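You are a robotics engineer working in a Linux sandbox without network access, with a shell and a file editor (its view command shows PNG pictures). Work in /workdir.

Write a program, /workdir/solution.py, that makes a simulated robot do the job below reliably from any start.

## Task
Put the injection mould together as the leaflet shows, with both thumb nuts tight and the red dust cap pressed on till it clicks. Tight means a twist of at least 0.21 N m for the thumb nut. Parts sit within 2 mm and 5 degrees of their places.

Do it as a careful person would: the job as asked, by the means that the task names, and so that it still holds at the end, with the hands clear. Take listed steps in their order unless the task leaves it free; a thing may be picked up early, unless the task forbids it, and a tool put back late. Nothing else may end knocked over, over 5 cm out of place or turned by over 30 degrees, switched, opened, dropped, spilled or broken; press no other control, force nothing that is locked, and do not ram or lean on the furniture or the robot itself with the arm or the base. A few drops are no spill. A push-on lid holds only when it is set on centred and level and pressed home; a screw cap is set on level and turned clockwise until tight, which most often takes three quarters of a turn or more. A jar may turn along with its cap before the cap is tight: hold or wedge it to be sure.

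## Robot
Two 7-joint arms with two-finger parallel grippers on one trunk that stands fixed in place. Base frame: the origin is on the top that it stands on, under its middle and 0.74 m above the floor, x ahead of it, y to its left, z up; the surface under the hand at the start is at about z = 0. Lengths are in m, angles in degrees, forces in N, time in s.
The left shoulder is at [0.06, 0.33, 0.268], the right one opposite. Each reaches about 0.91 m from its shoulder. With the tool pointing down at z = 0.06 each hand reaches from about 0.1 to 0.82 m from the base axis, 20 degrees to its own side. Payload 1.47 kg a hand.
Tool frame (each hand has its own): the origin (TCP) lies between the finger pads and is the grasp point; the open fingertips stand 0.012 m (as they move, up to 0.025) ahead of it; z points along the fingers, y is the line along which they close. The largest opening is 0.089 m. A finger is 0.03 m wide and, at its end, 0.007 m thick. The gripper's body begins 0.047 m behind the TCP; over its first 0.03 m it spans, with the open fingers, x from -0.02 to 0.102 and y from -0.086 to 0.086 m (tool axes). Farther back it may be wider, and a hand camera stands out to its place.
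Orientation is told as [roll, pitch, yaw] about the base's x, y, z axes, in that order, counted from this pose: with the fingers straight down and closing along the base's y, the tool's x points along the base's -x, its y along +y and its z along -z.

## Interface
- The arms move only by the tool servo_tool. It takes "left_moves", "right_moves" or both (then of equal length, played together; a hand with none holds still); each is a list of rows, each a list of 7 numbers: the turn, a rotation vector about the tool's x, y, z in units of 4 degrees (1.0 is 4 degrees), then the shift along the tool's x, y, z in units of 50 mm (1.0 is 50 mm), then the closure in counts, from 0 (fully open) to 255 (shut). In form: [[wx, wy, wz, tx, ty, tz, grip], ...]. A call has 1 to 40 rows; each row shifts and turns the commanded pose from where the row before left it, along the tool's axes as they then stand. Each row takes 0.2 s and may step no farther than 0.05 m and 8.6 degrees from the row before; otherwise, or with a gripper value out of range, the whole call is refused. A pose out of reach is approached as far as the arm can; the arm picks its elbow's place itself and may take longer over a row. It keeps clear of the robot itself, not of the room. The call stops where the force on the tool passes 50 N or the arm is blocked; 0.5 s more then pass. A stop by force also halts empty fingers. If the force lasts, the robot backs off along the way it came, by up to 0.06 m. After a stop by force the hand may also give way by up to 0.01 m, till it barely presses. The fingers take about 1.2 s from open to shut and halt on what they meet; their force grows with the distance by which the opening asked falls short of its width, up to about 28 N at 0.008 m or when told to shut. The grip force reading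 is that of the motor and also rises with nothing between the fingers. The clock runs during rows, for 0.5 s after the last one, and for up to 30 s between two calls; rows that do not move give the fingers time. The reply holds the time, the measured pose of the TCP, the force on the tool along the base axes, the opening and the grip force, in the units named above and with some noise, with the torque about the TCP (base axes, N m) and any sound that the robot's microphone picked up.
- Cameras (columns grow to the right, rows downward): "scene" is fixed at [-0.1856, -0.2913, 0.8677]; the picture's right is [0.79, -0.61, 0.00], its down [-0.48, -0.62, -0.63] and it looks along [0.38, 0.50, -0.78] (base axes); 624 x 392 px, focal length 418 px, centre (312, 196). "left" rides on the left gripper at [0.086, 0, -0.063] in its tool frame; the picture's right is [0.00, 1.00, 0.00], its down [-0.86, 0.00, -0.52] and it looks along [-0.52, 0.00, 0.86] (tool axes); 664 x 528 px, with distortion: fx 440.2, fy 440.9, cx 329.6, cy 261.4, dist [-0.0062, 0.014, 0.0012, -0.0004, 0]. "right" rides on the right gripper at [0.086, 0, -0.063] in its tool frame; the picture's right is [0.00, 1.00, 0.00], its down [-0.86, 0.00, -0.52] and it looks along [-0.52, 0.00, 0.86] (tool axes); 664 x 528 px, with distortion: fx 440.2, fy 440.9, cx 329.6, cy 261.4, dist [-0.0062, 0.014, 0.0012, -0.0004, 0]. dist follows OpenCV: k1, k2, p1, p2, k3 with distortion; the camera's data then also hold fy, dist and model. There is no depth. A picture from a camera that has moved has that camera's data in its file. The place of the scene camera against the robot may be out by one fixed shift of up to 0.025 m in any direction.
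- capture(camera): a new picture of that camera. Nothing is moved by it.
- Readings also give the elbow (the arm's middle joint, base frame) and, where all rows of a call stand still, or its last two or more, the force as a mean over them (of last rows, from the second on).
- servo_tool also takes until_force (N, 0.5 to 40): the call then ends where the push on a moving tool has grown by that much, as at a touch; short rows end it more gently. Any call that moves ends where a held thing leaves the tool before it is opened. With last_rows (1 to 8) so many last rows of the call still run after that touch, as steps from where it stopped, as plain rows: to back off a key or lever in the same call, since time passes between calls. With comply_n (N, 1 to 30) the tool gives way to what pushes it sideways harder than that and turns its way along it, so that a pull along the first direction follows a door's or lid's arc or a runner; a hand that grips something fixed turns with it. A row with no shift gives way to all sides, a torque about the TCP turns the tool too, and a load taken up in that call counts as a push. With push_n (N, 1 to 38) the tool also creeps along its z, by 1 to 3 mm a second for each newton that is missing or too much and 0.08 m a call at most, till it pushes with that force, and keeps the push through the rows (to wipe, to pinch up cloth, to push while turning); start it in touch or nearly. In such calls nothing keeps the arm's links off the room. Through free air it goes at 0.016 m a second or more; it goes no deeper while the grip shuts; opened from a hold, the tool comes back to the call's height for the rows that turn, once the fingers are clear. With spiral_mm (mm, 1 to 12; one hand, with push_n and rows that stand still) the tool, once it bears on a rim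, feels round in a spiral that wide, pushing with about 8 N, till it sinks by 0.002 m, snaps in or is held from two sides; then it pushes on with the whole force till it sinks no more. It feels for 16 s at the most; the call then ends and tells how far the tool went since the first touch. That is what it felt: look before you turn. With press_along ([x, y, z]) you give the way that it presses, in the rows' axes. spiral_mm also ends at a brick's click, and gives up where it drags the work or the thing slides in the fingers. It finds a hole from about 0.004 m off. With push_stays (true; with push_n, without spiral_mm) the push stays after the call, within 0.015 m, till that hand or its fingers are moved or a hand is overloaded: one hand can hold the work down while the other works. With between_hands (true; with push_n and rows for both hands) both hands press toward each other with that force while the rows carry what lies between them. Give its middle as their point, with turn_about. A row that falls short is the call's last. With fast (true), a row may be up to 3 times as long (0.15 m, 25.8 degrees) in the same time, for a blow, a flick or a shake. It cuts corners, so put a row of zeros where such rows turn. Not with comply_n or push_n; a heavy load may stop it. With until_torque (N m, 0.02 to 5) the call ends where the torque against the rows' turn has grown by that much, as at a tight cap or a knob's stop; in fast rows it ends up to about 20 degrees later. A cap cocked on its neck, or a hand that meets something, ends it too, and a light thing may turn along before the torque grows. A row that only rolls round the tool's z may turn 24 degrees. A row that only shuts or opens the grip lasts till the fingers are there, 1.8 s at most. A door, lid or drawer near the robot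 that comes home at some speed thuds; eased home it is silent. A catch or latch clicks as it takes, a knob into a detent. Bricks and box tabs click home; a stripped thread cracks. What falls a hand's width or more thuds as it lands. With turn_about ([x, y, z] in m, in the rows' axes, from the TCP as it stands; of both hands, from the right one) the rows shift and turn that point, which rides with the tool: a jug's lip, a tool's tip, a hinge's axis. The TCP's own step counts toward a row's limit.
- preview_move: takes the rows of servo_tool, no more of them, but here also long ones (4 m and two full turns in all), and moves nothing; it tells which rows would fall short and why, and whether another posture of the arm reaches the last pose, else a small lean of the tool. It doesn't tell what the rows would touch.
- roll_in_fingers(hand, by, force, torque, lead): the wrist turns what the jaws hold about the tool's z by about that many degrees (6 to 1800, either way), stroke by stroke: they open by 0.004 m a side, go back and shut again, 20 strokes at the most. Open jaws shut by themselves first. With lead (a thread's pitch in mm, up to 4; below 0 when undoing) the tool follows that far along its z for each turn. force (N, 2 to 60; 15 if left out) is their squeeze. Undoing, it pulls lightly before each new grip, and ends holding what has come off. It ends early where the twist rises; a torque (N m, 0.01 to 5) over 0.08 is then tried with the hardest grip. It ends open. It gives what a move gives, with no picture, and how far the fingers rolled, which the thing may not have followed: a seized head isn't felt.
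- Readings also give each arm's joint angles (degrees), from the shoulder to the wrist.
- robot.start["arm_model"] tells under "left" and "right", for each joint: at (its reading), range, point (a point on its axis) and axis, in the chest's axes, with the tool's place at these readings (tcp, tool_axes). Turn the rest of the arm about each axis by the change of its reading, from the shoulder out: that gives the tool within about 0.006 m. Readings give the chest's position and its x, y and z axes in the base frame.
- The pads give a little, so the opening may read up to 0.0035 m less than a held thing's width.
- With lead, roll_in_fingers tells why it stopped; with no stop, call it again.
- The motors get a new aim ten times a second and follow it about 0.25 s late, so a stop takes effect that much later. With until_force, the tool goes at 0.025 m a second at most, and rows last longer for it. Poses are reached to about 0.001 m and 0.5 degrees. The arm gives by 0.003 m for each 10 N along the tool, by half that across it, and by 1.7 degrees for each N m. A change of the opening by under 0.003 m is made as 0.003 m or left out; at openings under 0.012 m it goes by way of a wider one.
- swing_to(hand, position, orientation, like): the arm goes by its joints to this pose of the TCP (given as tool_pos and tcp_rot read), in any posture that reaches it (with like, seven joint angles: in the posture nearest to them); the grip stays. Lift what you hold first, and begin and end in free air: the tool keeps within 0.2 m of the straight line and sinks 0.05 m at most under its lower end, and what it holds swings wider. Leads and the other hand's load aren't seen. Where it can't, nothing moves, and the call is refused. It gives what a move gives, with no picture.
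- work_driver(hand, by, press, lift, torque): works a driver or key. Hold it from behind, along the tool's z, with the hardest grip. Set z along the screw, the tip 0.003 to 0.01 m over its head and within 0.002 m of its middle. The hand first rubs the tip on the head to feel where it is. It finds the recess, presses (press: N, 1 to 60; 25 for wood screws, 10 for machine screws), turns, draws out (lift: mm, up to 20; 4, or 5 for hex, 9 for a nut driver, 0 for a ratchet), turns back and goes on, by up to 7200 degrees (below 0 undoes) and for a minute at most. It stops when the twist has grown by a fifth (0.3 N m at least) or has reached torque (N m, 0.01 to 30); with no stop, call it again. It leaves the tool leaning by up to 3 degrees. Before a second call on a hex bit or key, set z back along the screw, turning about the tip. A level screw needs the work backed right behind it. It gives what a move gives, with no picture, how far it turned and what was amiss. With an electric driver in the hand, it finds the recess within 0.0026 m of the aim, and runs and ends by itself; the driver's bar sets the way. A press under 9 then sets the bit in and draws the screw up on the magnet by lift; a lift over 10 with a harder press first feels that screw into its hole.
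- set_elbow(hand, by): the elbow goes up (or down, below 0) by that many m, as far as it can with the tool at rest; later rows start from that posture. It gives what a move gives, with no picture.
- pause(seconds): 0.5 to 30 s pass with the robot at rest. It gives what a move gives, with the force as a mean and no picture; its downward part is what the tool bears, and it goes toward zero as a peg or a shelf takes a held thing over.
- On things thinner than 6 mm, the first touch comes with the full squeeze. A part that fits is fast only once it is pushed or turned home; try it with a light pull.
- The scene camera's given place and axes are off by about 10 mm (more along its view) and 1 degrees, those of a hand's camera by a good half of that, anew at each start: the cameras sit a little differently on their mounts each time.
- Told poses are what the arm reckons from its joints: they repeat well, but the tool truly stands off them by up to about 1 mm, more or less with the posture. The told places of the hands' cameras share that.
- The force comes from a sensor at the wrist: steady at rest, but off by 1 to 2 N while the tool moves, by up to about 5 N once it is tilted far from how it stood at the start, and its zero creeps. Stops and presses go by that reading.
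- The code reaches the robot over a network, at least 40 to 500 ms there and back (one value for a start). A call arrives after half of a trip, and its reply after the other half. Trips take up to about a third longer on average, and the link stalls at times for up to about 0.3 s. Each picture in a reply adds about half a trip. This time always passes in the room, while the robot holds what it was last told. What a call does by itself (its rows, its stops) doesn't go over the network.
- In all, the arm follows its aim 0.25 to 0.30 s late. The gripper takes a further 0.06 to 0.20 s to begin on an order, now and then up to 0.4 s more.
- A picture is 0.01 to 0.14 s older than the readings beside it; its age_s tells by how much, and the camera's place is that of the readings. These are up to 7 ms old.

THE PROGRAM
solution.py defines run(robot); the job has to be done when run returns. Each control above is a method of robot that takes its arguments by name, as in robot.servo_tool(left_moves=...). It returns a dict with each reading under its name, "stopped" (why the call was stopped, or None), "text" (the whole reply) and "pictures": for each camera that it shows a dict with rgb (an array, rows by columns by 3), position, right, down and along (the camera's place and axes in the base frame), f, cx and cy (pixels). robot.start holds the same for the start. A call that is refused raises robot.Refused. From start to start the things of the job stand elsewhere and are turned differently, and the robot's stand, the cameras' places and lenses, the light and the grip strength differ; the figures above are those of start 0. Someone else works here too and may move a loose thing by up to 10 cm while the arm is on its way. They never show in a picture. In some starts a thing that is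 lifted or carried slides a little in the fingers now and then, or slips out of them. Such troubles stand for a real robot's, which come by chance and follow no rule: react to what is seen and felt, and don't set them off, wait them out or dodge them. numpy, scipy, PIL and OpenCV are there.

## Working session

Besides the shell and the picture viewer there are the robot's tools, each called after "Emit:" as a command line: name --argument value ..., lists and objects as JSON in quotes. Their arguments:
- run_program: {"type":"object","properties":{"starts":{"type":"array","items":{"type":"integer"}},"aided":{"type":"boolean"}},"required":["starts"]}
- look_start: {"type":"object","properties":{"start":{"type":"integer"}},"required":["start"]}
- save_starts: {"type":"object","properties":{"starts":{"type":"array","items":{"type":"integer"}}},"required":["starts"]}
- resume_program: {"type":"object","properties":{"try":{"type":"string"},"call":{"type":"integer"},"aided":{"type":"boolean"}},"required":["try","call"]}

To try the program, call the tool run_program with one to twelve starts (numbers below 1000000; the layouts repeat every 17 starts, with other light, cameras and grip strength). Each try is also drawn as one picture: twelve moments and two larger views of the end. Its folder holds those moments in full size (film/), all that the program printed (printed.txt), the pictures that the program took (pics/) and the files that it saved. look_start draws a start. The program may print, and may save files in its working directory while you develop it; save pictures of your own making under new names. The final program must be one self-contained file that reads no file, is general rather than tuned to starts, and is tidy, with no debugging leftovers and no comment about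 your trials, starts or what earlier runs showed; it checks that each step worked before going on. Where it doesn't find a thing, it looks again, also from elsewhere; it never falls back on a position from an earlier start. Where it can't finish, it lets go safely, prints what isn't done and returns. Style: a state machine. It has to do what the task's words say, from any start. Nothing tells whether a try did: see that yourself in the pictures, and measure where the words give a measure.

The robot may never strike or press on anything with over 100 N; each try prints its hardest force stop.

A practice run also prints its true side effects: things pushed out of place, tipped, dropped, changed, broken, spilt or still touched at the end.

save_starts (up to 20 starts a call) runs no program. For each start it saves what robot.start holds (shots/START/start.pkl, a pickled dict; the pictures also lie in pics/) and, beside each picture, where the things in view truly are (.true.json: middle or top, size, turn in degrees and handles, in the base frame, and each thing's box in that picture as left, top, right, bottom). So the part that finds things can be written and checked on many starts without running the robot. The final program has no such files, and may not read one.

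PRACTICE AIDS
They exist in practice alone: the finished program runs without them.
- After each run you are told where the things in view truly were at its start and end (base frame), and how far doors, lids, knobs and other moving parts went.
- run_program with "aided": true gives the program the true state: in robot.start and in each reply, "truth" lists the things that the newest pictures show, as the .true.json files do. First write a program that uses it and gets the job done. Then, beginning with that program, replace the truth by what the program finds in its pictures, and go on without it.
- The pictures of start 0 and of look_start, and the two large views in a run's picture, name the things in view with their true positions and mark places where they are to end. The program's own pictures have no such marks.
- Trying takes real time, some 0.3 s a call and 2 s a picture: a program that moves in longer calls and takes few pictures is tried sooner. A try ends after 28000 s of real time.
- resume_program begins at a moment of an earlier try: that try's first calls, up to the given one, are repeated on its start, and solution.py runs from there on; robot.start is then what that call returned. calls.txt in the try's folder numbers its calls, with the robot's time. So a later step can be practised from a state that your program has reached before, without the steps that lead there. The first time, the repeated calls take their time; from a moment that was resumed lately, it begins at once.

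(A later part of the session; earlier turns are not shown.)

```bash
cd /workdir; cat src/g_bench.py src/h_plan.py
```

```text
# --------------------------------------------------------------------------
# What is known about the bench
# --------------------------------------------------------------------------
WORK_REACH = 0.65
NEAREST_BACKDROP = 0.31
SEATED_WITHIN = 3.5 * MM


def least_evidence(kind):
    """Bright steel mirrors the bench, so a pillar's outline is fainter than the others."""
    return 0.42 if kind is PILLAR else 0.52 if kind.is_round else 0.62


class Bench:
    def __init__(self):
        self.base = None
        self.loose, self.refuted, self.fitted = [], [], {}
        self.bare = np.zeros(GROUND.shape[:2], bool)
        self.front = -0.1
        self.backdrop = Backdrop(GROUND[0, ::4, 1], foot=NEAREST_BACKDROP, wall=0.6)

    @property
    def things(self):
        return [*self.loose, *self.fitted.values()]

    def missing(self, kind):
        return kind.count - sum(thing.kind is kind for thing in self.things)

    def is_home(self, seat):
        return seat in self.fitted and np.isclose(self.fitted[seat].pose.p[2], seat.home)

    def seat_part(self, seat, height):
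        self.fitted[seat] = Thing(seat.kind, seat.pose(self.base, height))

    def forget(self, thing):
        self.loose = [other for other in self.loose if other is not thing]
        self.fitted = {seat: other for seat, other in self.fitted.items() if other is not thing}

    def solids(self, without=None):
        """Everything that stands on the bench, but for one thing."""
        solids = ROBOT_FEET + BASE.solids(self.base)
        for side in (-1, 1):
            stud, tab, nipple = (self.base @ Pose(np.array(place) * MM) for place in (
                (0, side * 83, 48), (0, side * 110, 5), (46, side * 64, 15)))
            solids += [Solid(stud, (0, 0, 0.018), 0.004), Solid(tab, (0.012, 0.011, 0.005)),
                       Solid(nipple, (0.011, 0.006, 0.006))]
        return solids + [solid for thing in self.things if thing is not without for solid in thing.solids]

    def slabs(self):
        return [thing for thing in [Thing(BASE, self.base)] + self.things if not thing.kind.is_round]

    def level_under(self, thing):
        """The height of the flat top on which a thing would rest."""
        return max([0.0] + [slab.pose.p[2] + slab.kind.height for slab in self.slabs() if thing.kind.is_round
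                            and slab.solids[0].distance(lifted(thing.middle, slab.middle[2])) < 0])

    def free_spots(self):
        """Roomy spots on the bench that both hands reach with ease, the best first."""
        middle = lifted((self.base.p[0] + 0.04, 0), 0)
        spots = (square(0.3, 0.025) + middle).reshape(-1, 3)
        room = gap_to(self.solids() + [self.backdrop], spots[:, None], 0.0)
        to_robot = cdist(spots[:, :2], [solid.pose.p[:2] for solid in ROBOT_FEET]).min(1)
        cost = np.linalg.norm(spots - middle, axis=1) + 6 * np.maximum(0.09 - room, 0)
        return spots[[i for i in cost.argsort() if room[i] > 0.045 and to_robot[i] > 0.22 and spots[i, 0] > 0.15]]

    def find_base(self, views):
        for guess in likely_poses(BASE, 0.0, views, GROUND)[:6]:
            for view in clear_views(BASE, guess, views, (), 0.7):
                pose, score = sight_base(guess, view)
                if score > 0.5:
                    self.base = Pose(lifted(pose.p, 0), spin(2, wrap(pose.heading, np.pi)))
                    return

    def map_edges(self, views):
        """Find where the bare bench ends toward the robot and toward the back."""
        self.bare |= ndimage.binary_opening(colour_votes(views, "bench", GROUND)[0] > 0, np.ones((3, 3)))
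        self.bare |= gap_to(self.solids(), GROUND[..., None, :], 0.0) < 0.012
        patches = ndimage.label(self.bare)[0]
        bare = patches == np.bincount(patches[self.bare]).argmax()
        wide = ndimage.maximum_filter(ndimage.minimum_filter(~bare, 37), 37)
        foot = np.where(wide & (GROUND[..., 0] > NEAREST_BACKDROP), GROUND[..., 0], GROUND[-1, 0, 0]).min(0)
        on_bench = bare.mean(0) > 0.1
        foot[~on_bench] = np.median(foot[on_bench])
        self.backdrop = Backdrop(GROUND[0, ::4, 1], ndimage.minimum_filter1d(foot, 5)[::4], foot.max())
        self.front = GROUND[np.argmax(bare.mean(1) > 0.3), 0, 0]

    def has_room_for(self, thing, others):
        middle = thing.middle
        return (gap_to(others, middle[None], 0.0) > 0.003 and abs(middle[1] - self.base.p[1]) < WORK_REACH
                and middle[0] > self.front + 0.01
                and (not thing.kind.is_round or self.backdrop.distance(middle) > 0.008))

    def sightings(self, kind, tilt, level, views, ground):
        """Pairs of evidence and thing for a kind that rests at some tilt and height."""
        others = self.solids()
        sunk = PIN_SUNK if kind is PIN and np.isclose(level, PIN_BLOCK.height) and not tilt else 0.0
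        things = [Thing(kind, guess) for guess in likely_poses(kind, tilt, views, ground + UP * (level - sunk))]
        things = (thing for thing in things
                  if abs(self.level_under(thing) - level) < MM and self.has_room_for(thing, others))
        found = []
        for thing in islice(things, 50 if kind in (PIN, PILLAR) else 8):
            turns = [0.0]
            if np.sin(tilt) > 0.1 and kind not in (PIN, PILLAR):
                turns = HEADINGS[::3]
            guesses = [kind.resting(spin(2, turn) @ thing.pose.R, lifted(thing.middle, level - sunk)) for turn in turns]
            thing.pose, score = max((settle(kind, guess, views, others) for guess in guesses), key=lambda pair: pair[1])
            if kind is CAP and not tilt and is_hollow_up(thing.pose, views, others):
                thing.pose = kind.end_for_end(thing.pose)
            if len(clear_views(kind, thing.pose, views, others, 0.55)) > 1:
                found.append((score - 0.15 * sum(thing.is_like(other) for other in self.refuted), thing))
        return found

    def accept(self, found):
        """Add the best borne out of some sightings for as long as things of their kind are missing.
        An upright outline is the simplest and fits most easily, so the others get a head start."""
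        for score, thing in sorted(found, key=lambda pair: -pair[0] - 0.08 * (pair[1].pose.tilt > 0.2)):
            if (self.missing(thing.kind) and score > least_evidence(thing.kind)
                    and self.has_room_for(thing, self.solids())):
                self.loose.append(thing)

    def find_standing(self, kind, views):
        """Look for things where they normally stand: on the bench, and the pins in their block."""
        self.accept(self.sightings(kind, 0.0, PIN_BLOCK.height if kind is PIN else 0.0, views, GROUND))

    def find_anywhere(self, kind, views):
        """Look for things in every way that they can rest, on the bench and on what has a flat top."""
        grounds = [(0.0, GROUND)] + [(slab.pose.p[2] + slab.kind.height, square(0.12, CELL) + lifted(slab.pose.p, 0))
                                     for slab in self.slabs() if kind.is_round]
        self.accept([found for level, ground in grounds for tilt in kind.tilts
                     for found in self.sightings(kind, tilt, level, views, ground)])

    def find_in_seat(self, seat, views):
        """Look for a part in a seat; one that has not gone down into it counts as loose."""
        kind, guess, others = seat.kind, seat.pose(self.base, seat.home), self.solids()
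        views = clear_views(kind, guess, views, others, 0.25)
        if views:
            pose, score = gauge_height(kind, guess, views, others, 2 * MM, seat.entry - seat.home + 2 * MM)
            if score > least_evidence(kind) and np.linalg.norm((pose.p - guess.p)[:2]) < SEATED_WITHIN:
                if pose.p[2] < seat.rest + SEATED_WITHIN:
                    self.seat_part(seat, seat.rest)
                else:
                    self.loose.append(Thing(kind, pose))

    def refresh(self, thing, view):
        """Measure a thing again from close by, or forget it if it is not there."""
        pose, score = settle(thing.kind, thing.pose, [view], self.solids(thing), 8 * MM)
        if score > 0.8 * least_evidence(thing.kind):
            thing.pose = pose
        else:
            self.refuted.append(thing)
            self.forget(thing)

    def forget_gone(self, things, views, share):
        """Forget those of some things whose place is in sight by a given share and plainly empty."""
        for thing in things:
            others = self.solids(thing)
            near = [view for view in clear_views(thing.kind, thing.pose, views, others, share)
                    if np.linalg.norm(view.camera.p - thing.middle) < 0.4]
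            if near and settle(thing.kind, thing.pose, near, others, 3 * MM)[1] < 0.6 * least_evidence(thing.kind):
                self.forget(thing)
# --------------------------------------------------------------------------
# Choosing grasps and placements
# --------------------------------------------------------------------------
HANDS = ("left", "right")
CROSSWISE = np.radians([90, -90])
LEANS = np.radians([0, 12, -12, 20, -20, 26, 32, -28, -58, -64])
SPARE_WIDTH = 0.013
TIP_ROOM = 1.2 * MM
DETOUR_COST = 3.0


def turns_needed(tilt):
    """How many times a thing at some tilt has to be picked up and turned to make it stand upright."""
    return np.searchsorted(np.radians([40, 150]), tilt)


@dataclass(eq=False)
class Hold:
    """How a part is held: its pose in the tool's frame, the width between the jaws, the tool's lean
    for putting it down, and its seat, or None if it has to be put on the bench first."""
    kind: Kind
    pose: Pose
    width: float
    lean: float
    seat: Seat

    @property
    def tilt(self):
        """The part's tilt when it is put down."""
        return (Pose(R=tool_axes(0.0, self.lean)) @ self.pose).tilt

    @property
    def balls(self):
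        points = self.pose.outward(self.kind.hull[::len(self.kind.hull) // 40])
        return np.column_stack([points, np.full(len(points), 2 * MM)])


@dataclass(eq=False)
class Reach:
    """A tool pose for a hand, with the posture in free air from which it is reached, and how awkward it is."""
    hand: str
    tool: Pose
    posture: np.ndarray
    cost: float


def choose_hold(kind, pose, axes, level, seat, turn, aside):
    """The hold with given tool axes whose pads cover the part best while the fingertips stay clear of
    the level that it rests on, and of its seat or the bench once the tool has leaned by a further turn.
    The part may be asked to sit aside from the middle of the pads."""
    width, low, high = kind.grips[-1] if seat else max(kind.grips)
    in_tool = axes.T @ pose.R
    if abs(in_tool[1, 2]) > 0.5:
        width = kind.height
    reach, lean = tip_reach(width), np.arctan2(-axes[2, 0], -axes[2, 2]) + turn
    end_axes = tool_axes(0.0, lean)
    feet = square(0.05, MM).reshape(-1, 3)[:, (0, 2, 1)] + (0, -in_tool[1] @ kind.middle, reach)
    x, _, z = (feet[:, None] + np.linspace(low, high, 9)[:, None] * in_tool[:, 2]).T
    depth = np.minimum.reduce([PAD_HALF_WIDTH - np.abs(x), reach - z, z - reach + PAD_LENGTH])
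    cover = np.clip(depth, 0, 8 * MM).mean(0) - (2.0 if aside else 0.02) * np.abs(x.mean(0) - aside)
    corners = np.array([(PAD_HALF_WIDTH, 0, reach), (-PAD_HALF_WIDTH, 0, reach)]) - feet[:, None]
    end_level = kind.lowest(Pose(R=end_axes @ in_tool)) + (seat.tip if seat else TIP_ROOM)
    cover[(corners @ axes[2]).min(1) < level + TIP_ROOM - pose.p[2] - 1e-6] = 0
    cover[(corners @ end_axes[2]).min(1) < end_level - 1e-6] = 0
    return Hold(kind, Pose(feet[cover.argmax()], in_tool), width, lean, seat) if cover.max() > 0 else None


def manoeuvres(kind, pose, seat):
    """What can be done with a thing, each as the tool's headings and lean, the seat or None for the
    bench, the turn on the way there, and how far aside the thing is to sit on the pads."""
    axis = pose.R[:, 2]
    is_lying = abs(axis[2]) < 0.95
    along = np.arctan2(axis[1], axis[0])
    if is_lying:
        groups = [[along], [along + np.pi]]
    else:
        groups = [HEADINGS if kind.is_round else pose.heading + CROSSWISE]
    for headings, lean in product(groups, LEANS):
        if is_lying:
            turns = [np.sign(np.cos(headings[0] - along)) * (kind.sway - pose.tilt)]
        else:
            turns = CROSSWISE if axis[2] < 0 else []
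        options = [(None, turn, 0.0) for turn in [*turns, 0.0]] + [(seat, 0.0, 0.0)] * bool(axis[2] > 0.95)
        yield from ((headings, lean, *option) for option in options
                    if LEANS.min() - 0.02 < lean + option[1] < LEANS.max() + 0.02)
    if abs(axis[2]) < 0.1:
        groups += [[along + side] for side in CROSSWISE]
    for headings, aside in product(groups, (0.0, 0.011, -0.011)):
        yield headings, 0.0, None, 0.0, aside


def ways_to_hold(thing, level, seat):
    """Holds that bring a thing into its seat or to a better place, each with the tool poses that give it."""
    kind = thing.kind
    ends = 2 if kind in EITHER_END_UP and turns_needed(thing.pose.tilt) else 1
    for pose in [thing.pose, kind.end_for_end(thing.pose)][:ends]:
        for headings, lean, *options in manoeuvres(kind, pose, seat):
            axes = tool_axes(headings, lean)
            hold = choose_hold(kind, pose, axes[0], level, *options)
            if hold:
                yield hold, [Pose(pose.p - R @ hold.pose.p, R) for R in axes]


class Planner:
    def __init__(self, bench):
        self.bench = bench
        self.failed = []

    def reach(self, hand, poses, cost=0.0):
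        """The way to the last of some tool poses from the first, in free air; None if there is none."""
        posture, strain = best_posture(hand, poses, PARKED[OTHER[hand]], self.bench.backdrop)
        tool = poses[-1]
        cost += strain + 0.3 * np.linalg.norm(tool.p - SHOULDER[hand]) + 2 * sum(
            other.hand == hand and np.linalg.norm(other.tool.p - tool.p) < 0.03
            and np.trace(other.tool.R.T @ tool.R) > 2.6 for other in self.failed)
        return Reach(hand, tool, posture, cost) if np.isfinite(cost) else None

    def cheapest(self, options):
        """The best reach, with its tag, out of options (cost so far, hand, tool poses, tag)."""
        best = None, None
        for cost, hand, poses, tag in sorted(options, key=lambda option: option[0]):
            if not np.isfinite(cost) or best[0] and cost + 0.2 > best[0].cost:
                break
            reach = self.reach(hand, poses, cost)
            if reach and (not best[0] or reach.cost < best[0].cost):
                best = reach, tag
        return best

    def crowding(self, tool, opening, solids, own=()):
        """A cost for how near the gripper comes to solids, and its body to the bench and the part itself."""
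        balls = gripper_balls(opening)
        centres, radii, body = tool.outward(balls[:, :3]), balls[:, 3], slice(-len(BODY_BALLS), None)
        gaps = np.array([*(gap_to([solid], centres, radii) for solid in solids
                           if np.linalg.norm(solid.pose.p - tool.p) < 0.35),
                         gap_to([self.bench.backdrop], centres, radii) - 4 * MM,
                         gap_to(own, centres[body], radii[body]), (centres[body, 2] - radii[body]).min()])
        return 150 * np.maximum(6 * MM - gaps, 0).sum() if gaps.min() > -2 * MM else np.inf

    def pick_ups(self, thing, hold, tools, cost=0.0):
        """For each hand that can, the best way to one of some tool poses round a thing."""
        opening, solids = hold.width + SPARE_WIDTH, self.bench.solids(thing)
        ways = [(cost + self.crowding(tool, opening, solids, thing.solids),
                 [at_travel_height(tool @ Pose(-0.04 * UP), gripper_balls(opening)), tool]) for tool in tools]
        reaches = (self.cheapest((cost, hand, poses, None) for cost, poses in ways)[0] for hand in HANDS)
        return [reach for reach in reaches if reach]

    def can_be_righted(self, thing):
        """Whether a thing on the bench stands upright or can be brought a turn nearer to that."""
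        needed = turns_needed(thing.pose.tilt)
        return not needed or any(self.pick_ups(thing, hold, tools) for hold, tools in ways_to_hold(thing, 0.0, None)
                                 if turns_needed(hold.tilt) < needed)

    def placement(self, hand, hold):
        """The best way for a hand to bring what it holds to rest in its seat or on a free spot."""
        bench, kind, solids = self.bench, hold.kind, self.bench.solids()
        spots = [hold.seat.pose(bench.base, hold.seat.rest).p] if hold.seat else bench.free_spots()[:40:4]
        headings = CROSSWISE if hold.seat and not kind.is_round else HEADINGS[::1 if hold.seat else 2]
        for spot in spots:
            options = []
            for heading in headings:
                axes = tool_axes(bench.base.heading + heading, hold.lean)
                part = kind.resting(axes @ hold.pose.R, spot)
                if hold.seat or gap_to(solids + [bench.backdrop], part.outward(kind.hull), 0.0) > 0.01:
                    tool = part @ hold.pose.inverse()
                    over = at_travel_height(tool, np.concatenate([gripper_balls(hold.width), hold.balls]))
                    cost = self.crowding(tool, hold.width + SPARE_WIDTH, solids, kind.solids(part))
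                    options.append((cost + 0.1 * abs(np.cos(heading)), hand, [over, tool], part))
            best, part = self.cheapest(options)
            while best and not self.can_be_righted(Thing(kind, part)):
                options = [option for option in options if option[-1] is not part]
                best, part = self.cheapest(options)
            if best:
                return best
        return None

    def grasp(self, things, seat):
        """The best way to pick up one of some things and get it toward a seat: reach, thing and hold."""
        options = []
        for thing in things:
            for hold, tools in ways_to_hold(thing, self.bench.level_under(thing), seat):
                detours = 0 if hold.seat else 1 + 2 * turns_needed(hold.tilt)
                lean = np.arccos(min(-tools[0].R[2, 2], 1))
                options.append((DETOUR_COST * detours + lean / np.radians(25), thing, hold, tools))
        best = None, None
        for cost, thing, hold, tools in sorted(options, key=lambda option: option[0]):
            if best[0] and cost + 0.6 > best[0].cost:
                break
            for reach in self.pick_ups(thing, hold, tools, cost):
                placement = self.placement(reach.hand, hold)
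                if placement:
                    reach.cost += 0.5 * placement.cost
                    if not best[0] or reach.cost < best[0].cost:
                        best = reach, thing, hold
        return best if best[0] else None
```

```bash
cd /workdir; cat src/i_job.py; cat tail.py
```

```text
# --------------------------------------------------------------------------
# The state machine
# --------------------------------------------------------------------------
MOST_SETBACKS = 14
TOUCH = 8.0
NUT_TORQUE, NUT_PITCH = 0.3, 1.25
CAP_FORCES = (14.0, 24.0, 34.0)


class State(Enum):
    CHOOSE = auto()
    SURVEY = auto()
    CALIBRATE = auto()
    TAKE_STOCK = auto()
    SEARCH = auto()
    APPROACH = auto()
    GRASP = auto()
    CARRY = auto()
    INSERT = auto()
    SET_DOWN = auto()
    VERIFY = auto()
    TIGHTEN = auto()
    PRESS = auto()
    INSPECT = auto()
    RECOVER = auto()
    FINISH = auto()
    DONE = auto()


def station(point, heading):
    return Pose(point, tool_axes(np.radians(heading)))


def sweep_along():
    """Stations from which each hand sees its side of the bench, looking one way and then the other."""
    return [((hand,), station((0.33, side * y, 0.28), side * heading))
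            for hand, side in zip(HANDS, (1, -1))
            for y, heading in ((0.6, 90), (0.36, 90), (0.12, 90), (-0.05, -90), (0.2, -90), (0.45, -90))]


def sweep_across(middle):
    """Stations from which each hand sees its side of the bench from the back and from the front."""
    return [((hand,), station((x, middle + side * y, 0.22), heading))
            for hand, side in zip(HANDS, (1, -1)) for x, heading, ys in ((0.3, 0, (1, 2, 3)), (0.34, 180, (3, 2, 1)))
            for y in 0.18 * np.array(ys) - 0.1]


def stations_round(point, height, headings):
    """Stations from which a hand's camera has a point near the middle of its picture."""
    return [(HANDS, station(lifted(point + (0.5 * height - 0.055) * spin(2, np.radians(heading))[:, 0], height),
                            heading)) for heading in headings]


class Job:
    """Each state is the method of the same name, which returns the next state."""

    def __init__(self, robot):
        self.robot = robot
        self.arms = {hand: Arm(robot, hand) for hand in HANDS}
        self.arm = self.arms["left"]
        self.bench = Bench()
        self.planner = Planner(self.bench)
        self.seats = leaflet_order()
        self.seat = self.thing = self.reach = self.hold = None
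        self.is_holding = False
        self.views, self.searches = [], []
        self.setbacks = Counter()
        self.begun, self.searched_for, self.inspected = set(), set(), set()

    def run(self):
        state = State.CHOOSE
        while state is not State.DONE:
            try:
                state = getattr(self, state.name.lower())()
            except (Setback, self.robot.Refused) as trouble:
                print(f"{state.name.lower()}: {trouble}")
                self.setbacks[self.seat] += 1
                if state is State.FINISH:
                    break
                state = State.RECOVER if self.setbacks[self.seat] <= MOST_SETBACKS else State.FINISH
        undone = [seat.kind.name for seat in self.seats if not self.bench.is_home(seat)]
        print(f"Not done: {', '.join(undone)}." if undone else "The mould is assembled.")

    # Steps that several states share

    def load(self):
        return self.hold.balls if self.is_holding else np.zeros((0, 4))

    def move(self, *goals, **options):
        if not self.arm.move(*goals, **options):
            raise Setback(self.arm.stopped)

    def rise(self):
        arm = self.arm
        over = at_travel_height(arm.aim, np.concatenate([gripper_balls(arm.opening), self.load()]))
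        if over.p[2] > arm.aim.p[2] + 2 * MM:
            self.move(over)

    def travel(self, hand, posture):
        """Swing a hand to a posture, with the other one out of the way."""
        other = self.arms[OTHER[hand]]
        self.rise()
        for arm, goal in ((other, PARKED[other.hand]), (self.arms[hand], posture)):
            if goal is not PARKED[arm.hand] or np.abs(arm.q - goal).max() > 0.3:
                self.arm = arm
                path = plan_swing(arm.hand, arm.q, goal, self.arms[OTHER[arm.hand]].q, self.bench.backdrop, self.load())
                if path is None or not all(arm.swing(q) for q in path):
                    raise Setback("no clear way" if path is None else arm.stopped)
        self.arm = self.arms[hand]

    def go_over(self, reach, depth=0.0):
        """Swing to the start of a reach and make sure that the arm can follow it down and back."""
        self.planner.failed.append(reach)
        self.travel(reach.hand, reach.posture)
        low = reach.tool.raised(-depth)
        if not self.arm.can_follow(low, low.raised(self.arm.aim.p[2] - low.p[2])):
            raise Setback("the arm cannot follow the way down")
        self.planner.failed.remove(reach)

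    def look_from(self, stations):
        """Views from those stations (hands, tool pose) that one of their hands can reach."""
        views = []
        for hands, tool in stations:
            cost = self.planner.crowding(tool, FULL_OPENING, ())
            reach = self.planner.cheapest((cost + 0.15 * (hand != self.arm.hand), hand, [tool], None)
                                          for hand in hands)[0]
            if reach:
                try:
                    self.travel(reach.hand, reach.posture)
                except self.robot.Refused:
                    continue
                if self.arm.opening < 0.08:
                    self.arm.grip(FULL_OPENING)
                views.append(self.arm.look())
        return views

    def plan_search(self, near=None):
        """Line up rounds of stations: round a point, then over the whole bench."""
        self.views = []
        self.searches = [sweep_along(), sweep_across(self.bench.base.p[1])]
        if near is not None:
            self.searches.insert(0, stations_round(near, 0.22, (90, 0, -90, 180)))

    def check_hold(self):
        if not -4 * MM < self.arm.opening - self.hold.width < 2.5 * MM:
            self.let_go()
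            self.plan_search(self.arm.pose.p)
            raise Setback(f"the {self.hold.kind.name} is not in the fingers")

    def held_pose(self):
        return self.arm.pose @ self.hold.pose

    def let_go(self):
        self.arm.grip(max(self.arm.opening, self.hold.width) + SPARE_WIDTH)
        self.is_holding = False

    # The states

    def choose(self):
        """Decide what comes next in the leaflet's order."""
        bench = self.bench
        if bench.base is None:
            return State.SURVEY
        if any(arm.base is None for arm in self.arms.values()):
            return State.CALIBRATE
        self.seat = seat = next((seat for seat in self.seats if not bench.is_home(seat)), None)
        if self.searches and any(bench.missing(kind) for kind in SLABS + ROUND_PARTS):
            return State.SEARCH
        if (seat is None or seat.kind is PLATE) and not self.inspected.issuperset(bench.fitted):
            return State.INSPECT
        if seat is None:
            return State.FINISH
        if seat in bench.fitted:
            return State.TIGHTEN if seat.kind is NUT else State.PRESS
        things = [thing for thing in bench.loose if thing.kind is seat.kind]
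        if not things and seat not in self.searched_for:
            self.searched_for.add(seat)
            self.plan_search()
            return State.SEARCH
        place = seat.pose(bench.base, 0).p
        in_the_way = [thing for thing in things if np.linalg.norm((thing.middle - place)[:2]) < 0.025]
        plan = self.planner.grasp(in_the_way or things, seat)
        if plan is None:
            print(f"No {seat.kind.name} is {'within reach' if things else 'to be found'}.")
            return State.FINISH
        self.reach, self.thing, self.hold = plan
        return State.APPROACH

    def survey(self):
        """Look over the bench and find the mould's base."""
        self.travel("right", PARKED["right"])
        for stations in (sweep_along(), sweep_across(0.0)):
            self.views += self.look_from(stations)
            for arm in self.arms.values():
                tones = [view.usual_tone() for view in self.views if view.arm is arm]
                if not tones:
                    raise Setback(f"the {arm.hand} hand reaches no place to look from")
                arm.bench_tone = np.median(tones, axis=0)
            self.bench.find_base(self.views)
            if self.bench.base is not None:
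                return State.CALIBRATE
        print("The mould's base is not to be found.")
        return State.FINISH

    def calibrate(self):
        """Find how each camera sits on its hand from pictures of the base."""
        base = self.bench.base
        for arm in (self.arm, self.arms[OTHER[self.arm.hand]]):
            self.views += self.look_from(
                ((arm.hand,), station(base.outward((0, y, z)), heading)) for y, z, heading in (
                    (0.05, 0.15, 90), (0.12, 0.24, 90), (0, 0.15, 0), (-0.05, 0.15, -90), (-0.12, 0.24, -90),
                    (0, 0.15, 180)))
            views = [view for view in self.views if view.arm is arm and support(BASE, base, view)[1, 0] > 0.6
                     and np.linalg.norm(view.camera.p - base.p) < 0.45]
            sights = [(view, pose) for view in views for pose, score in [sight_base(base, view)] if score > 0.5]
            mount, found, miss = find_mount(*zip(*sights)) if len(sights) >= 3 else (None, None, np.inf)
            if miss > 1.0:
                raise Setback(f"the {arm.hand} camera's pictures of the base do not agree")
            arm.mount, arm.base = mount, found
            self.bench.base = found
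        return State.TAKE_STOCK

    def take_stock(self):
        """Find the parts in the pictures taken so far."""
        for view in self.views:
            view.mount_camera()
        for kind in SLABS:
            self.bench.find_standing(kind, self.views)
        self.bench.map_edges(self.views)
        for kind in ROUND_PARTS:
            self.bench.find_standing(kind, self.views)
        self.searches = [sweep_across(self.bench.base.p[1])]
        return State.CHOOSE

    def search(self):
        """Look for whatever is missing from the next round of stations."""
        bench = self.bench
        self.views += self.look_from(self.searches.pop(0))
        bench.map_edges(self.views)
        bench.forget_gone(bench.loose, self.views, 0.7)
        for seat in self.seats:
            if seat in self.begun and seat not in bench.fitted and bench.missing(seat.kind):
                bench.find_in_seat(seat, self.views)
        for kind in SLABS + ROUND_PARTS:
            if bench.missing(kind):
                bench.find_anywhere(kind, self.views)
        return State.CHOOSE

    def approach(self):
        """Hover over the chosen part and make sure that it and its neighbours are where they were."""
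        bench, thing, before = self.bench, self.thing, Thing(self.thing.kind, self.thing.pose)
        self.go_over(self.reach)
        self.arm.grip(self.hold.width + SPARE_WIDTH)
        view = self.arm.look()
        near = [other for other in bench.loose if np.linalg.norm(other.middle - thing.middle) < 0.17]
        bench.refresh(thing, view)
        bench.forget_gone([other for other in near if other is not thing], [view], 0.7)
        for other in near:
            if other not in bench.loose:
                self.plan_search(other.middle)
                self.views.append(view)
                raise Setback(f"the {other.kind.name} is no longer where it was")
        change = thing.pose @ before.pose.inverse()
        if np.linalg.norm(thing.middle - before.middle) > 6 * MM or np.trace(change.R) < 2.96:
            raise Setback(f"the {thing.kind.name} has shifted")
        self.reach.tool = change @ self.reach.tool
        return State.GRASP

    def grasp(self):
        """Go down round the part, shut the fingers and see how it sits between them."""
        arm, hold, tool = self.arm, self.hold, self.reach.tool
        self.bench.forget(self.thing)
        if not arm.move(tool, until_force=TOUCH) and np.linalg.norm(arm.pose.p - tool.p) > 3 * MM:
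            self.planner.failed.append(self.reach)
            self.plan_search(tool.p)
            raise Setback(f"something is in the way of the {hold.kind.name}")
        arm.grip(0.0)
        view = arm.look()
        self.check_hold()
        self.is_holding = True
        self.begun.add(self.seat)
        expected = tool @ hold.pose
        pose, score = settle(hold.kind, expected, [view], self.bench.solids(), 2 * MM)
        hold.pose = arm.pose.inverse() @ (pose if score > 0.25 else expected)
        return State.CARRY

    def carry(self):
        """Bring the part just over its seat or a free spot, and see whether it has slid in the fingers."""
        arm, hold = self.arm, self.hold
        self.reach = self.planner.placement(arm.hand, hold)
        if self.reach is None:
            hold.seat = None
            self.rise()
            raise Setback(f"no way to put the {hold.kind.name} down")
        self.go_over(self.reach, 4 * MM)
        self.check_hold()
        sunk = hold.seat.entry - hold.seat.rest if hold.seat else 0.0
        arm.move(self.reach.tool.raised(sunk + 0.015), until_force=TOUCH)
        view = arm.look()
        self.check_hold()
        pose, score = gauge_height(hold.kind, self.held_pose(), [view], self.bench.solids(), 0.014, 0.003)
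        if score > 0.3:
            hold.pose = arm.pose.inverse() @ pose
        return State.INSERT if hold.seat else State.SET_DOWN

    def insert(self):
        """Lower the part into its seat, feeling for the way in if it bears on a rim."""
        arm, hold, seat = self.arm, self.hold, self.hold.seat
        part = self.reach.tool @ hold.pose
        twist = 0.0 if hold.kind.is_round else wrap(arm.base.heading - part.heading, np.pi)
        over = Pose(seat.pose(arm.base, seat.entry + 4 * MM).p, spin(2, twist) @ part.R) @ hold.pose.inverse()
        arm.sounds = ""
        arm.move(over, over.raised(seat.rest - seat.entry - 8 * MM), step=3 * MM, until_force=TOUCH)
        for feels_left in (2, 1, 0):
            self.check_hold()
            if self.held_pose().p[2] < seat.rest + SEATED_WITHIN:
                self.let_go()
                return State.VERIFY
            if feels_left:
                arm.move(arm.aim, rest=8, push_n=10, spiral_mm=3, press_along=(-arm.aim.R[2]).tolist())
        self.planner.failed.append(self.reach)
        raise Setback(f"the {hold.kind.name} does not go in")

    def set_down(self):
        """Put the part on the bench, to take it again in a better way."""
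        arm, kind = self.arm, self.hold.kind
        arm.move(arm.aim.raised(-kind.lowest(self.held_pose()) - 4 * MM), step=2 * MM, until_force=3.0)
        self.check_hold()
        self.plan_search(self.held_pose().outward(kind.middle))
        self.let_go()
        self.setbacks[self.seat] += 1
        return State.RECOVER if self.setbacks[self.seat] <= MOST_SETBACKS else State.FINISH

    def verify(self):
        """Draw the open hand back and see the part in its seat."""
        seat = self.seat
        self.move(self.reach.tool.raised(seat.entry - seat.rest + 0.03))
        view = self.arm.look()
        self.bench.find_in_seat(seat, [view])
        if seat not in self.bench.fitted:
            self.plan_search(seat.pose(self.bench.base, 0).p)
            raise Setback(f"the {seat.kind.name} is not in its seat")
        return State.CHOOSE

    def reach_seated(self, tip_height, opening):
        """Bring the hand with the most room to turn over the current seat, upright and ready to put its
        fingertips at a height."""
        point = self.seat.pose(self.bench.base, tip_height + tip_reach(opening)).p
        tools = [Pose(point, tool_axes(heading)) for heading in HEADINGS[::3]]
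        options = []
        for hand in HANDS:
            reaches = [self.planner.reach(hand, [at_travel_height(tool, gripper_balls(opening)), tool])
                       for tool in tools]
            costs = [reach.cost if reach else 10.0 for reach in reaches]
            options.append((np.mean(costs) + 0.15 * (hand != self.arm.hand), reaches[np.argmin(costs)]))
        reach = min(options, key=lambda option: option[0])[1]
        if reach is None:
            raise Setback(f"no hand reaches the {self.seat.kind.name}")
        self.go_over(reach)
        self.arm.grip(opening)
        return reach.tool.shifted(self.arm.base.p - self.bench.base.p)

    def tighten(self):
        """Turn a nut down its stud till it takes the torque, and see that it then lies on the plate."""
        seat, nut = self.seat, self.bench.fitted[self.seat]
        width, head, _ = NUT.grips[-1]
        is_tight = False
        for _ in range(8):
            tool = self.reach_seated(seat.home + head, width + SPARE_WIDTH)
            self.move(tool.raised(0.035))
            pose, score = gauge_height(NUT, seat.pose(self.arm.base, seat.home), [self.arm.look()],
                                       self.bench.solids(nut), 3 * MM, seat.entry - seat.home)
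            if score < least_evidence(NUT):
                self.bench.forget(nut)
                self.plan_search(tool.p)
                raise Setback("the nut is not on its stud")
            gap = max(pose.p[2] - seat.home, 0)
            if is_tight and gap < SEATED_WITHIN:
                self.bench.seat_part(seat, seat.home)
                return State.CHOOSE
            self.move(tool.raised(gap), until_force=TOUCH)
            self.arm.roll(by=1800, force=20, torque=NUT_TORQUE, lead=NUT_PITCH)
            is_tight = "rose to the torque" in self.arm.text
        raise Setback("the nut does not get tight")

    def press(self):
        """Press on the cap with shut fingers, harder each time, till it clicks."""
        seat = self.seat
        if "snap" not in self.arm.sounds:
            tool = self.reach_seated(seat.home + CAP.height, 0.0)
            arm = self.arm
            self.move(tool.raised(0.008), until_force=TOUCH)
            arm.sounds = ""
            for force in CAP_FORCES:
                if arm.move(tool.raised(-0.015), step=1.5 * MM, until_force=force):
                    raise Setback("the fingers did not meet the cap")
                if "snap" in arm.sounds:
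                    break
        self.bench.seat_part(seat, seat.home)
        return State.CHOOSE

    def inspect(self):
        """See from both ends that what has been fitted is still in place, before covering or leaving it."""
        bench = self.bench
        views = self.look_from(stations_round(bench.base.p, 0.18, (90, -90)))
        seats = [seat for seat in bench.fitted if seat not in self.inspected]
        bench.forget_gone([bench.fitted[seat] for seat in seats], views, 0.35)
        for seat in seats:
            if seat not in bench.fitted:
                self.plan_search(bench.base.p)
                raise Setback(f"the {seat.kind.name} is no longer in its seat")
        self.inspected.update(seats)
        return State.CHOOSE

    def recover(self):
        """Get the hand clear after a setback, and go on with what it still holds."""
        self.arm.wait()
        if self.is_holding:
            self.check_hold()
            if self.setbacks[self.seat] % 4 == 0:
                self.hold.seat = None
            return State.CARRY
        self.rise()
        return State.CHOOSE

    def finish(self):
        """Put down what is still held, and take both hands away."""
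        if self.is_holding:
            self.arm.move(self.arm.aim.raised(-self.hold.kind.lowest(self.held_pose()) - 4 * MM), until_force=3.0)
            self.let_go()
        self.travel(self.arm.hand, PARKED[self.arm.hand])
        return State.DONE


def run(robot):
    Job(robot).run()


# ---- development only: logging and recording ----
import sys, pickle, time, traceback, os
np.set_printoptions(suppress=True, precision=1, linewidth=200)
KINDS = {k.name: k for k in (*SLABS, *ROUND_PARTS)}
class Spy:
    def __init__(s, robot): s.r = robot; s.start = robot.start; s.Refused = robot.Refused; s.n = 0; s.t = 0; s.truth = None; s.job = None
    def __getattr__(s, n):
        def f(**kw):
            s.n += 1
            try: r = getattr(s.r, n)(**kw)
            except s.Refused as e: print('   REFUSED', s.n, n, str(e)[:200]); raise
            s.t = r.get('time_s', s.t); s.last = r
            if n == 'capture':
                a = s.job.arms[kw['camera']]; s.truth = r.get('truth')
                s.job.recs.append(dict({k: v for k, v in r['pictures'][a.hand].items() if k != 'rgb'}, call=s.n, hand=a.hand, p=a.pose.p, R=a.pose.R, q=a.q, opening=a.opening, truth=s.truth, tag=s.job.tag))
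            if r.get('heard'): print('   HEARD', s.n, n, r['heard'])
            if n == 'preview_move' and 'fall short' in r['text']: print('   PREVIEW', r['text'][:250].replace('\n', ' '))
            opts = {k: v for k, v in kw.items() if k in ('push_n', 'until_force', 'by')}
            if r.get('stopped') or 'push_n' in kw or n == 'roll_in_fingers':
                h = s.job.arm.hand; j = s.job
                print('   call', s.n, n, opts, (r.get('stopped') or '')[:75], 'tcp', (np.array(r[h + '_tool_pos']) - (j.arm.base.p if j.arm.base else 0)) * 1e3, 'F', r[h + '_contact_force'],
                      [l[:110] for l in r['text'].split('chest axes')[-1].split('\n')[1:] if not l.startswith('stopped') and 'truth' not in l])
            return r
        return f
def desc(r):
    R = r.tool.R; return f"{r.hand} hd {np.degrees(np.arctan2(R[0,1],-R[1,1])):.0f} lean {np.degrees(np.arctan2(-R[2,0],-R[2,2])):.0f} c {r.cost:.2f}"
def pack(t): return t.kind.name, t.pose.p, t.pose.R
_gauge, _settle = gauge_height, settle
def gauge_height(kind, pose, views, *a):
    p, s = _gauge(kind, pose, views, *a); print('   gauge', kind.name, len(views), (p.p - pose.p) * 1e3, '%.2f' % s); return p, s
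class DevJob(Job):
    def __init__(s, robot):
        super().__init__(robot); robot.job = s; s.recs = []; s.snaps = []; s.tag = ''
        for st in State:
            if st is not State.DONE: setattr(s, st.name.lower(), s.logged(st, getattr(s, st.name.lower())))
    def snap(s, st):
        b = s.bench
        s.snaps.append(dict(state=st.name, call=s.robot.n, rec=len(s.recs), seat=s.seats.index(s.seat) if s.seat else None, hand=s.arm.hand, loose=[pack(t) for t in b.loose],
            fitted={s.seats.index(k): pack(t) for k, t in b.fitted.items()}, base=b.base and (b.base.p, b.base.R), front=b.front, bare=np.packbits(b.bare), backdrop=dict(b.backdrop.__dict__),
            arms={h: dict(mount=(a.mount.p, a.mount.R), base=a.base and (a.base.p, a.base.R), bench_tone=a.bench_tone, counts=a.counts) for h, a in s.arms.items()}))
    def vs_truth(s, kind, middle):
        ts = [t for t in s.robot.truth or [] if t['name'] == kind.name]
        if not ts: return ''
        t = min(ts, key=lambda t: np.linalg.norm(t['centre'] - middle)); return f" | truth-est {(t['centre'] - middle) * 1e3} tilt {t['tilt']}"
    def logged(s, st, f):
        def g():
            s.tag = st.name.lower() + ' ' + (s.seat.kind.name if s.seat else ''); s.snap(st); t0 = time.process_time(); before = list(s.bench.loose)
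            if st is not State.CHOOSE: print(f'{s.robot.n} {s.robot.t:.0f}s pic{len(s.recs)} {st.name}')
            nxt = f()
            if st is State.CHOOSE and nxt is State.APPROACH: print(f'== {s.seat.kind.name} {s.thing.middle * 1e3} tilt {np.degrees(s.thing.pose.tilt):.0f} {desc(s.reach)} {"" if s.hold.seat else "SHIFT"} cpu {time.process_time() - t0:.0f}')
            if st is State.CALIBRATE: print('  ', [(a.base.p[:2] * 1e3, np.degrees(a.base.heading).round(2), (a.mount.p - CAMERA_MOUNT.p) * 1e3) for a in s.arms.values()])
            if st in (State.TAKE_STOCK, State.SEARCH): print('   new', ' '.join(f'{t.kind.name}{t.middle * 1e3}/{np.degrees(t.pose.tilt):.0f}' for t in s.bench.loose if t not in before), 'gone', [t.kind.name for t in before if t not in s.bench.loose], 'missing', [k for k in KINDS if s.bench.missing(KINDS[k])], f'cpu {time.process_time() - t0:.0f}')
            if st is State.APPROACH and s.robot.truth: print('  ', s.vs_truth(s.thing.kind, s.thing.middle))
            if st in (State.GRASP, State.CARRY): print('   held', s.hold.pose.p * 1e3, 'open %.1f' % (s.arm.opening * 1e3), desc(s.reach), s.vs_truth(s.hold.kind, s.held_pose().outward(s.hold.kind.middle)))
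            if st is State.VERIFY and s.robot.truth: print('  ', s.vs_truth(s.seat.kind, s.bench.fitted[s.seat].middle))
            return nxt
        return g
def run(robot, Class=None):
    real = sys.stdout; sys.stdout = open('log.txt', 'w', buffering=1); job = (Class or DevJob)(Spy(robot))
    try: job.run()
    except Exception: traceback.print_exc(file=sys.stdout); raise
    finally:
        pickle.dump(dict(recs=job.recs, snaps=job.snaps, base=job.bench.base and job.bench.base.p), open('data.pkl', 'wb'))
        sys.stdout = real; print(open('log.txt').read().strip().split('\n')[-1], 'setbacks', sum(job.setbacks.values()))
```

```bash
cd /workdir; grep -E "DROP|HEARD|^==|^[a-z_]+: |REFUSED|50 N|new " runs/014_start2/log.txt | cut -c1-230 | tail -110
```

```text
   new cavity plate[420.  240.3  10. ]/0 pillar block[259.7 505.3   8. ]/0 pin block[309.6 -77.2   8. ]/0 dust cap[ 97.6 111.3   6.2]/0 core insert[201.5 370.4  16. ]/0 core insert[426.1 448.9  16. ]/0 sprue bush[180.9 188.6  20. 
== core insert [426.1 448.9  16. ] tilt 0 left hd 0 lean -0 c 1.03  cpu 1
   HEARD 113 servo_tool thud
   DROP core insert
carry: the core insert is not in the fingers
   new core insert[434.4 401.9  16. ]/0 gone [] missing [] cpu 7
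== core insert [434.4 401.9  16. ] tilt 0 left hd 105 lean -0 c 1.03  cpu 0
== core insert [201.5 370.4  16. ] tilt 0 left hd 15 lean 26 c 1.71  cpu 1
   HEARD 162 servo_tool thud
   DROP core insert
carry: the core insert is not in the fingers
   REFUSED 172 swing_to it found no way there; nothing moved
   new core insert[232.4 400.2  17.4]/114 gone [] missing [] cpu 6
== core insert [232.4 400.2  17.4] tilt 114 left hd 79 lean 26 c 5.74 SHIFT cpu 0
   new core insert[397.2  48.5  16. ]/0 gone [] missing [] cpu 8
== core insert [397.2  48.5  16. ] tilt 0 right hd 30 lean -0 c 0.65  cpu 0
== core pin [312.3 -73.4  27. ] tilt 0 right hd 0 lean -0 c 0.61  cpu 1
   HEARD 251 servo_tool thud
   DROP core pin
carry: the core pin is not in the fingers
   new core pin[252.9  96.3   4. ]/90 gone [] missing [] cpu 10
== core pin [337.5 -37.3  27. ] tilt 0 right hd 0 lean -0 c 0.61  cpu 0
== core pin [252.9  96.3   4. ] tilt 90 left hd -130 lean 32 c 5.06 SHIFT cpu 0
approach: the core pin is no longer where it was
   new core pin[256.   93.5   4. ]/90 gone [] missing [] cpu 11
== core pin [256.   93.5   4. ] tilt 90 left hd -145 lean 32 c 5.24 SHIFT cpu 0
   DROP core pin
carry: the core pin is not in the fingers
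   new core pin[144.2  60.8   4. ]/90 gone [] missing [] cpu 10
== core pin [144.2  60.8   4. ] tilt 90 right hd 13 lean 26 c 5.34 SHIFT cpu 0
   new core pin[393.6  48.   22. ]/0 gone [] missing [] cpu 9
== core pin [393.6  48.   22. ] tilt 0 right hd 150 lean -0 c 0.63  cpu 0
== guide pillar [315.  488.7  21. ] tilt 0 left hd 0 lean -0 c 0.86  cpu 1
== guide pillar [195.8 564.3  21. ] tilt 0 left hd 0 lean -0 c 0.57  cpu 0
== guide pillar [ 99.8 546.7  21. ] tilt 0 left hd 75 lean 12 c 1.21  cpu 1
== guide pillar [348.5 474.5  21. ] tilt 0 left hd 0 lean -0 c 0.66  cpu 0
== cavity plate [420.  240.3  10. ] tilt 0 right hd 65 lean -0 c 0.41  cpu 0
   call 531 swing_to {} stopped (right hand): the force on the tool passed its limit at 50 N (the r tcp [ 255.3 -853.3  380.3] F [-1.4, -1.0, 0.1] ['stops so far: 1, the hardest at 50 N']
approach: stopped (right hand): the force on the tool passed its limit at 50 N (the readings are from after the stop); the commanded pose is now the measured one
== cavity plate [420.  240.3  10. ] tilt 0 left hd -115 lean -0 c 0.62  cpu 0
   call 552 servo_tool {'until_force': 8.0} stopped in row 19 (left hand): the force on the tool changed by as much as  tcp [-0.2 -0.1 54.2] F [-0.4, 0.4, -4.8] ['stops so far: 1, the hardest at 50 N']
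== thumb nut [ 413.3 -195.4    9. ] tilt 0 right hd 0 lean -0 c 0.34  cpu 0
   HEARD 577 servo_tool thud
   DROP thumb nut
carry: the thumb nut is not in the fingers
   new thumb nut[ 280.3 -176.9   12. ]/52 gone [] missing [] cpu 6
== thumb nut [448.4 -26.2   9. ] tilt 0 right hd -75 lean -0 c 0.35  cpu 0
   call 621 roll_in_fingers {'by': 1800}  tcp [ 0.1 82.9 84.9] F [-0.9, -0.4, -0.2] ['stops so far: 1, the hardest at 50 N', 'fingers rolled: 950.0', 'strokes: 6']
   call 630 roll_in_fingers {'by': 1800}  tcp [ 0.5 83.  81.3] F [-1.2, 0.0, 0.0] ['stops so far: 1, the hardest at 50 N', 'fingers rolled: 950.0', 'strokes: 6']
   call 639 roll_in_fingers {'by': 1800} the twist at the wrist rose to the torque asked for tcp [ 0.3 83.  80. ] F [-1.3, -0.2, -0.3] ['stops so far: 1, the hardest at 50 N', 'fingers rolled: 297.0', 'strokes: 4']
== thumb nut [ 280.3 -176.9   12. ] tilt 52 left hd 165 lean -0 c 3.81 SHIFT cpu 0
   call 653 swing_to {} stopped (right hand): the force on the tool passed its limit at 50 N (the r tcp [ 293.7 -879.2  279.1] F [-7.7, -1.0, 3.2] ['stops so far: 2, the hardest at 50 N']
approach: stopped (right hand): the force on the tool passed its limit at 50 N (the readings are from after the stop); the commanded pose is now the measured one
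== thumb nut [ 280.3 -176.9   12. ] tilt 52 right hd 165 lean -0 c 3.97 SHIFT cpu 0
   call 674 servo_tool {'until_force': 3.0} stopped in row 9 (right hand): the force on the tool changed by as much as  tcp [ 115.  -136.    31.3] F [-3.2, -1.3, -2.6] ['stops so far: 2, the hardest at 50 N']
   new thumb nut[395.7  75.5   9. ]/0 gone [] missing [] cpu 8
== thumb nut [395.7  75.5   9. ] tilt 0 left hd 45 lean -0 c 0.30  cpu 0
   call 717 servo_tool {'until_force': 8.0} stopped in row 10 (left hand): the force on the tool changed by as much as  tcp [ -0.2 -83.3  87. ] F [0.1, -0.6, 1.4] ['stops so far: 2, the hardest at 50 N']
   call 730 roll_in_fingers {'by': 1800}  tcp [ -0.5 -83.4  86.8] F [-0.3, -0.3, 0.8] ['stops so far: 2, the hardest at 50 N', 'fingers rolled: 960.0', 'strokes: 6']
   call 739 roll_in_fingers {'by': 1800}  tcp [ -0.4 -83.6  81.9] F [0.2, -0.3, 1.0] ['stops so far: 2, the hardest at 50 N', 'fingers rolled: 960.0', 'strokes: 6']
   call 748 roll_in_fingers {'by': 1800} the twist at the wrist rose to the torque asked for tcp [ -0.  -83.5  81.6] F [-0.1, 0.0, 1.1] ['stops so far: 2, the hardest at 50 N', 'fingers rolled: 267.0', 'strokes: 4']
== sprue bush [180.9 188.6  20. ] tilt 0 right hd -135 lean -0 c 0.55  cpu 0
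   HEARD 780 servo_tool thud
   DROP sprue bush
carry: the sprue bush is not in the fingers
   new sprue bush[184.3 109.9  20. ]/180 gone [] missing [] cpu 9
== sprue bush [184.3 109.9  20. ] tilt 180 left hd -105 lean 32 c 11.16 SHIFT cpu 1
   call 823 servo_tool {'until_force': 3.0} stopped in row 10 (left hand): the force on the tool changed by as much as  tcp [ 115.6 -156.7   27.6] F [-1.3, 0.3, 1.3] ['stops so far: 2, the hardest at 50 N']
   new sprue bush[396.3  74.8  10.9]/90 gone [] missing [] cpu 6
== sprue bush [396.3  74.8  10.9] tilt 90 right hd 90 lean 32 c 4.87 SHIFT cpu 0
   call 874 servo_tool {'until_force': 3.0} stopped in row 10 (right hand): the force on the tool changed by as much as tcp [ 124.5 -161.7   34.1] F [0.6, -2.9, -0.3] ['stops so far: 2, the hardest at 50 N']
   new sprue bush[394.1  75.3  20. ]/0 gone [] missing [] cpu 7
== sprue bush [394.1  75.3  20. ] tilt 0 right hd 60 lean -0 c 0.55  cpu 0
== locating ring [277.1  35.    5. ] tilt 0 right hd 15 lean -0 c 0.59  cpu 0
== dust cap [ 97.6 111.3   6.2] tilt 0 right hd 90 lean -0 c 0.37  cpu 0
   HEARD 947 servo_tool thud
   DROP dust cap
carry: the dust cap is not in the fingers
search: stopped (right hand): the force on the tool passed its limit at 59 N (the readings are from after the stop); the commanded pose is now the measured one
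   call 963 swing_to {} stopped (right hand): the force on the tool passed its limit at 50 N (the r tcp [ 296.  -814.6  226.8] F [-2.0, -0.9, -0.6] ['stops so far: 4, the hardest at 59 N']
search: stopped (right hand): the force on the tool passed its limit at 50 N (the readings are from after the stop); the commanded pose is now the measured one
   new  gone [] missing [] cpu 2
press: the fingers did not meet the cap
press: the fingers did not meet the cap
press: the fingers did not meet the cap
press: the fingers did not meet the cap
press: the fingers did not meet the cap
press: the fingers did not meet the cap
press: the fingers did not meet the cap
press: the fingers did not meet the cap
press: the fingers did not meet the cap
press: the fingers did not meet the cap
press: the fingers did not meet the cap
press: the fingers did not meet the cap
```

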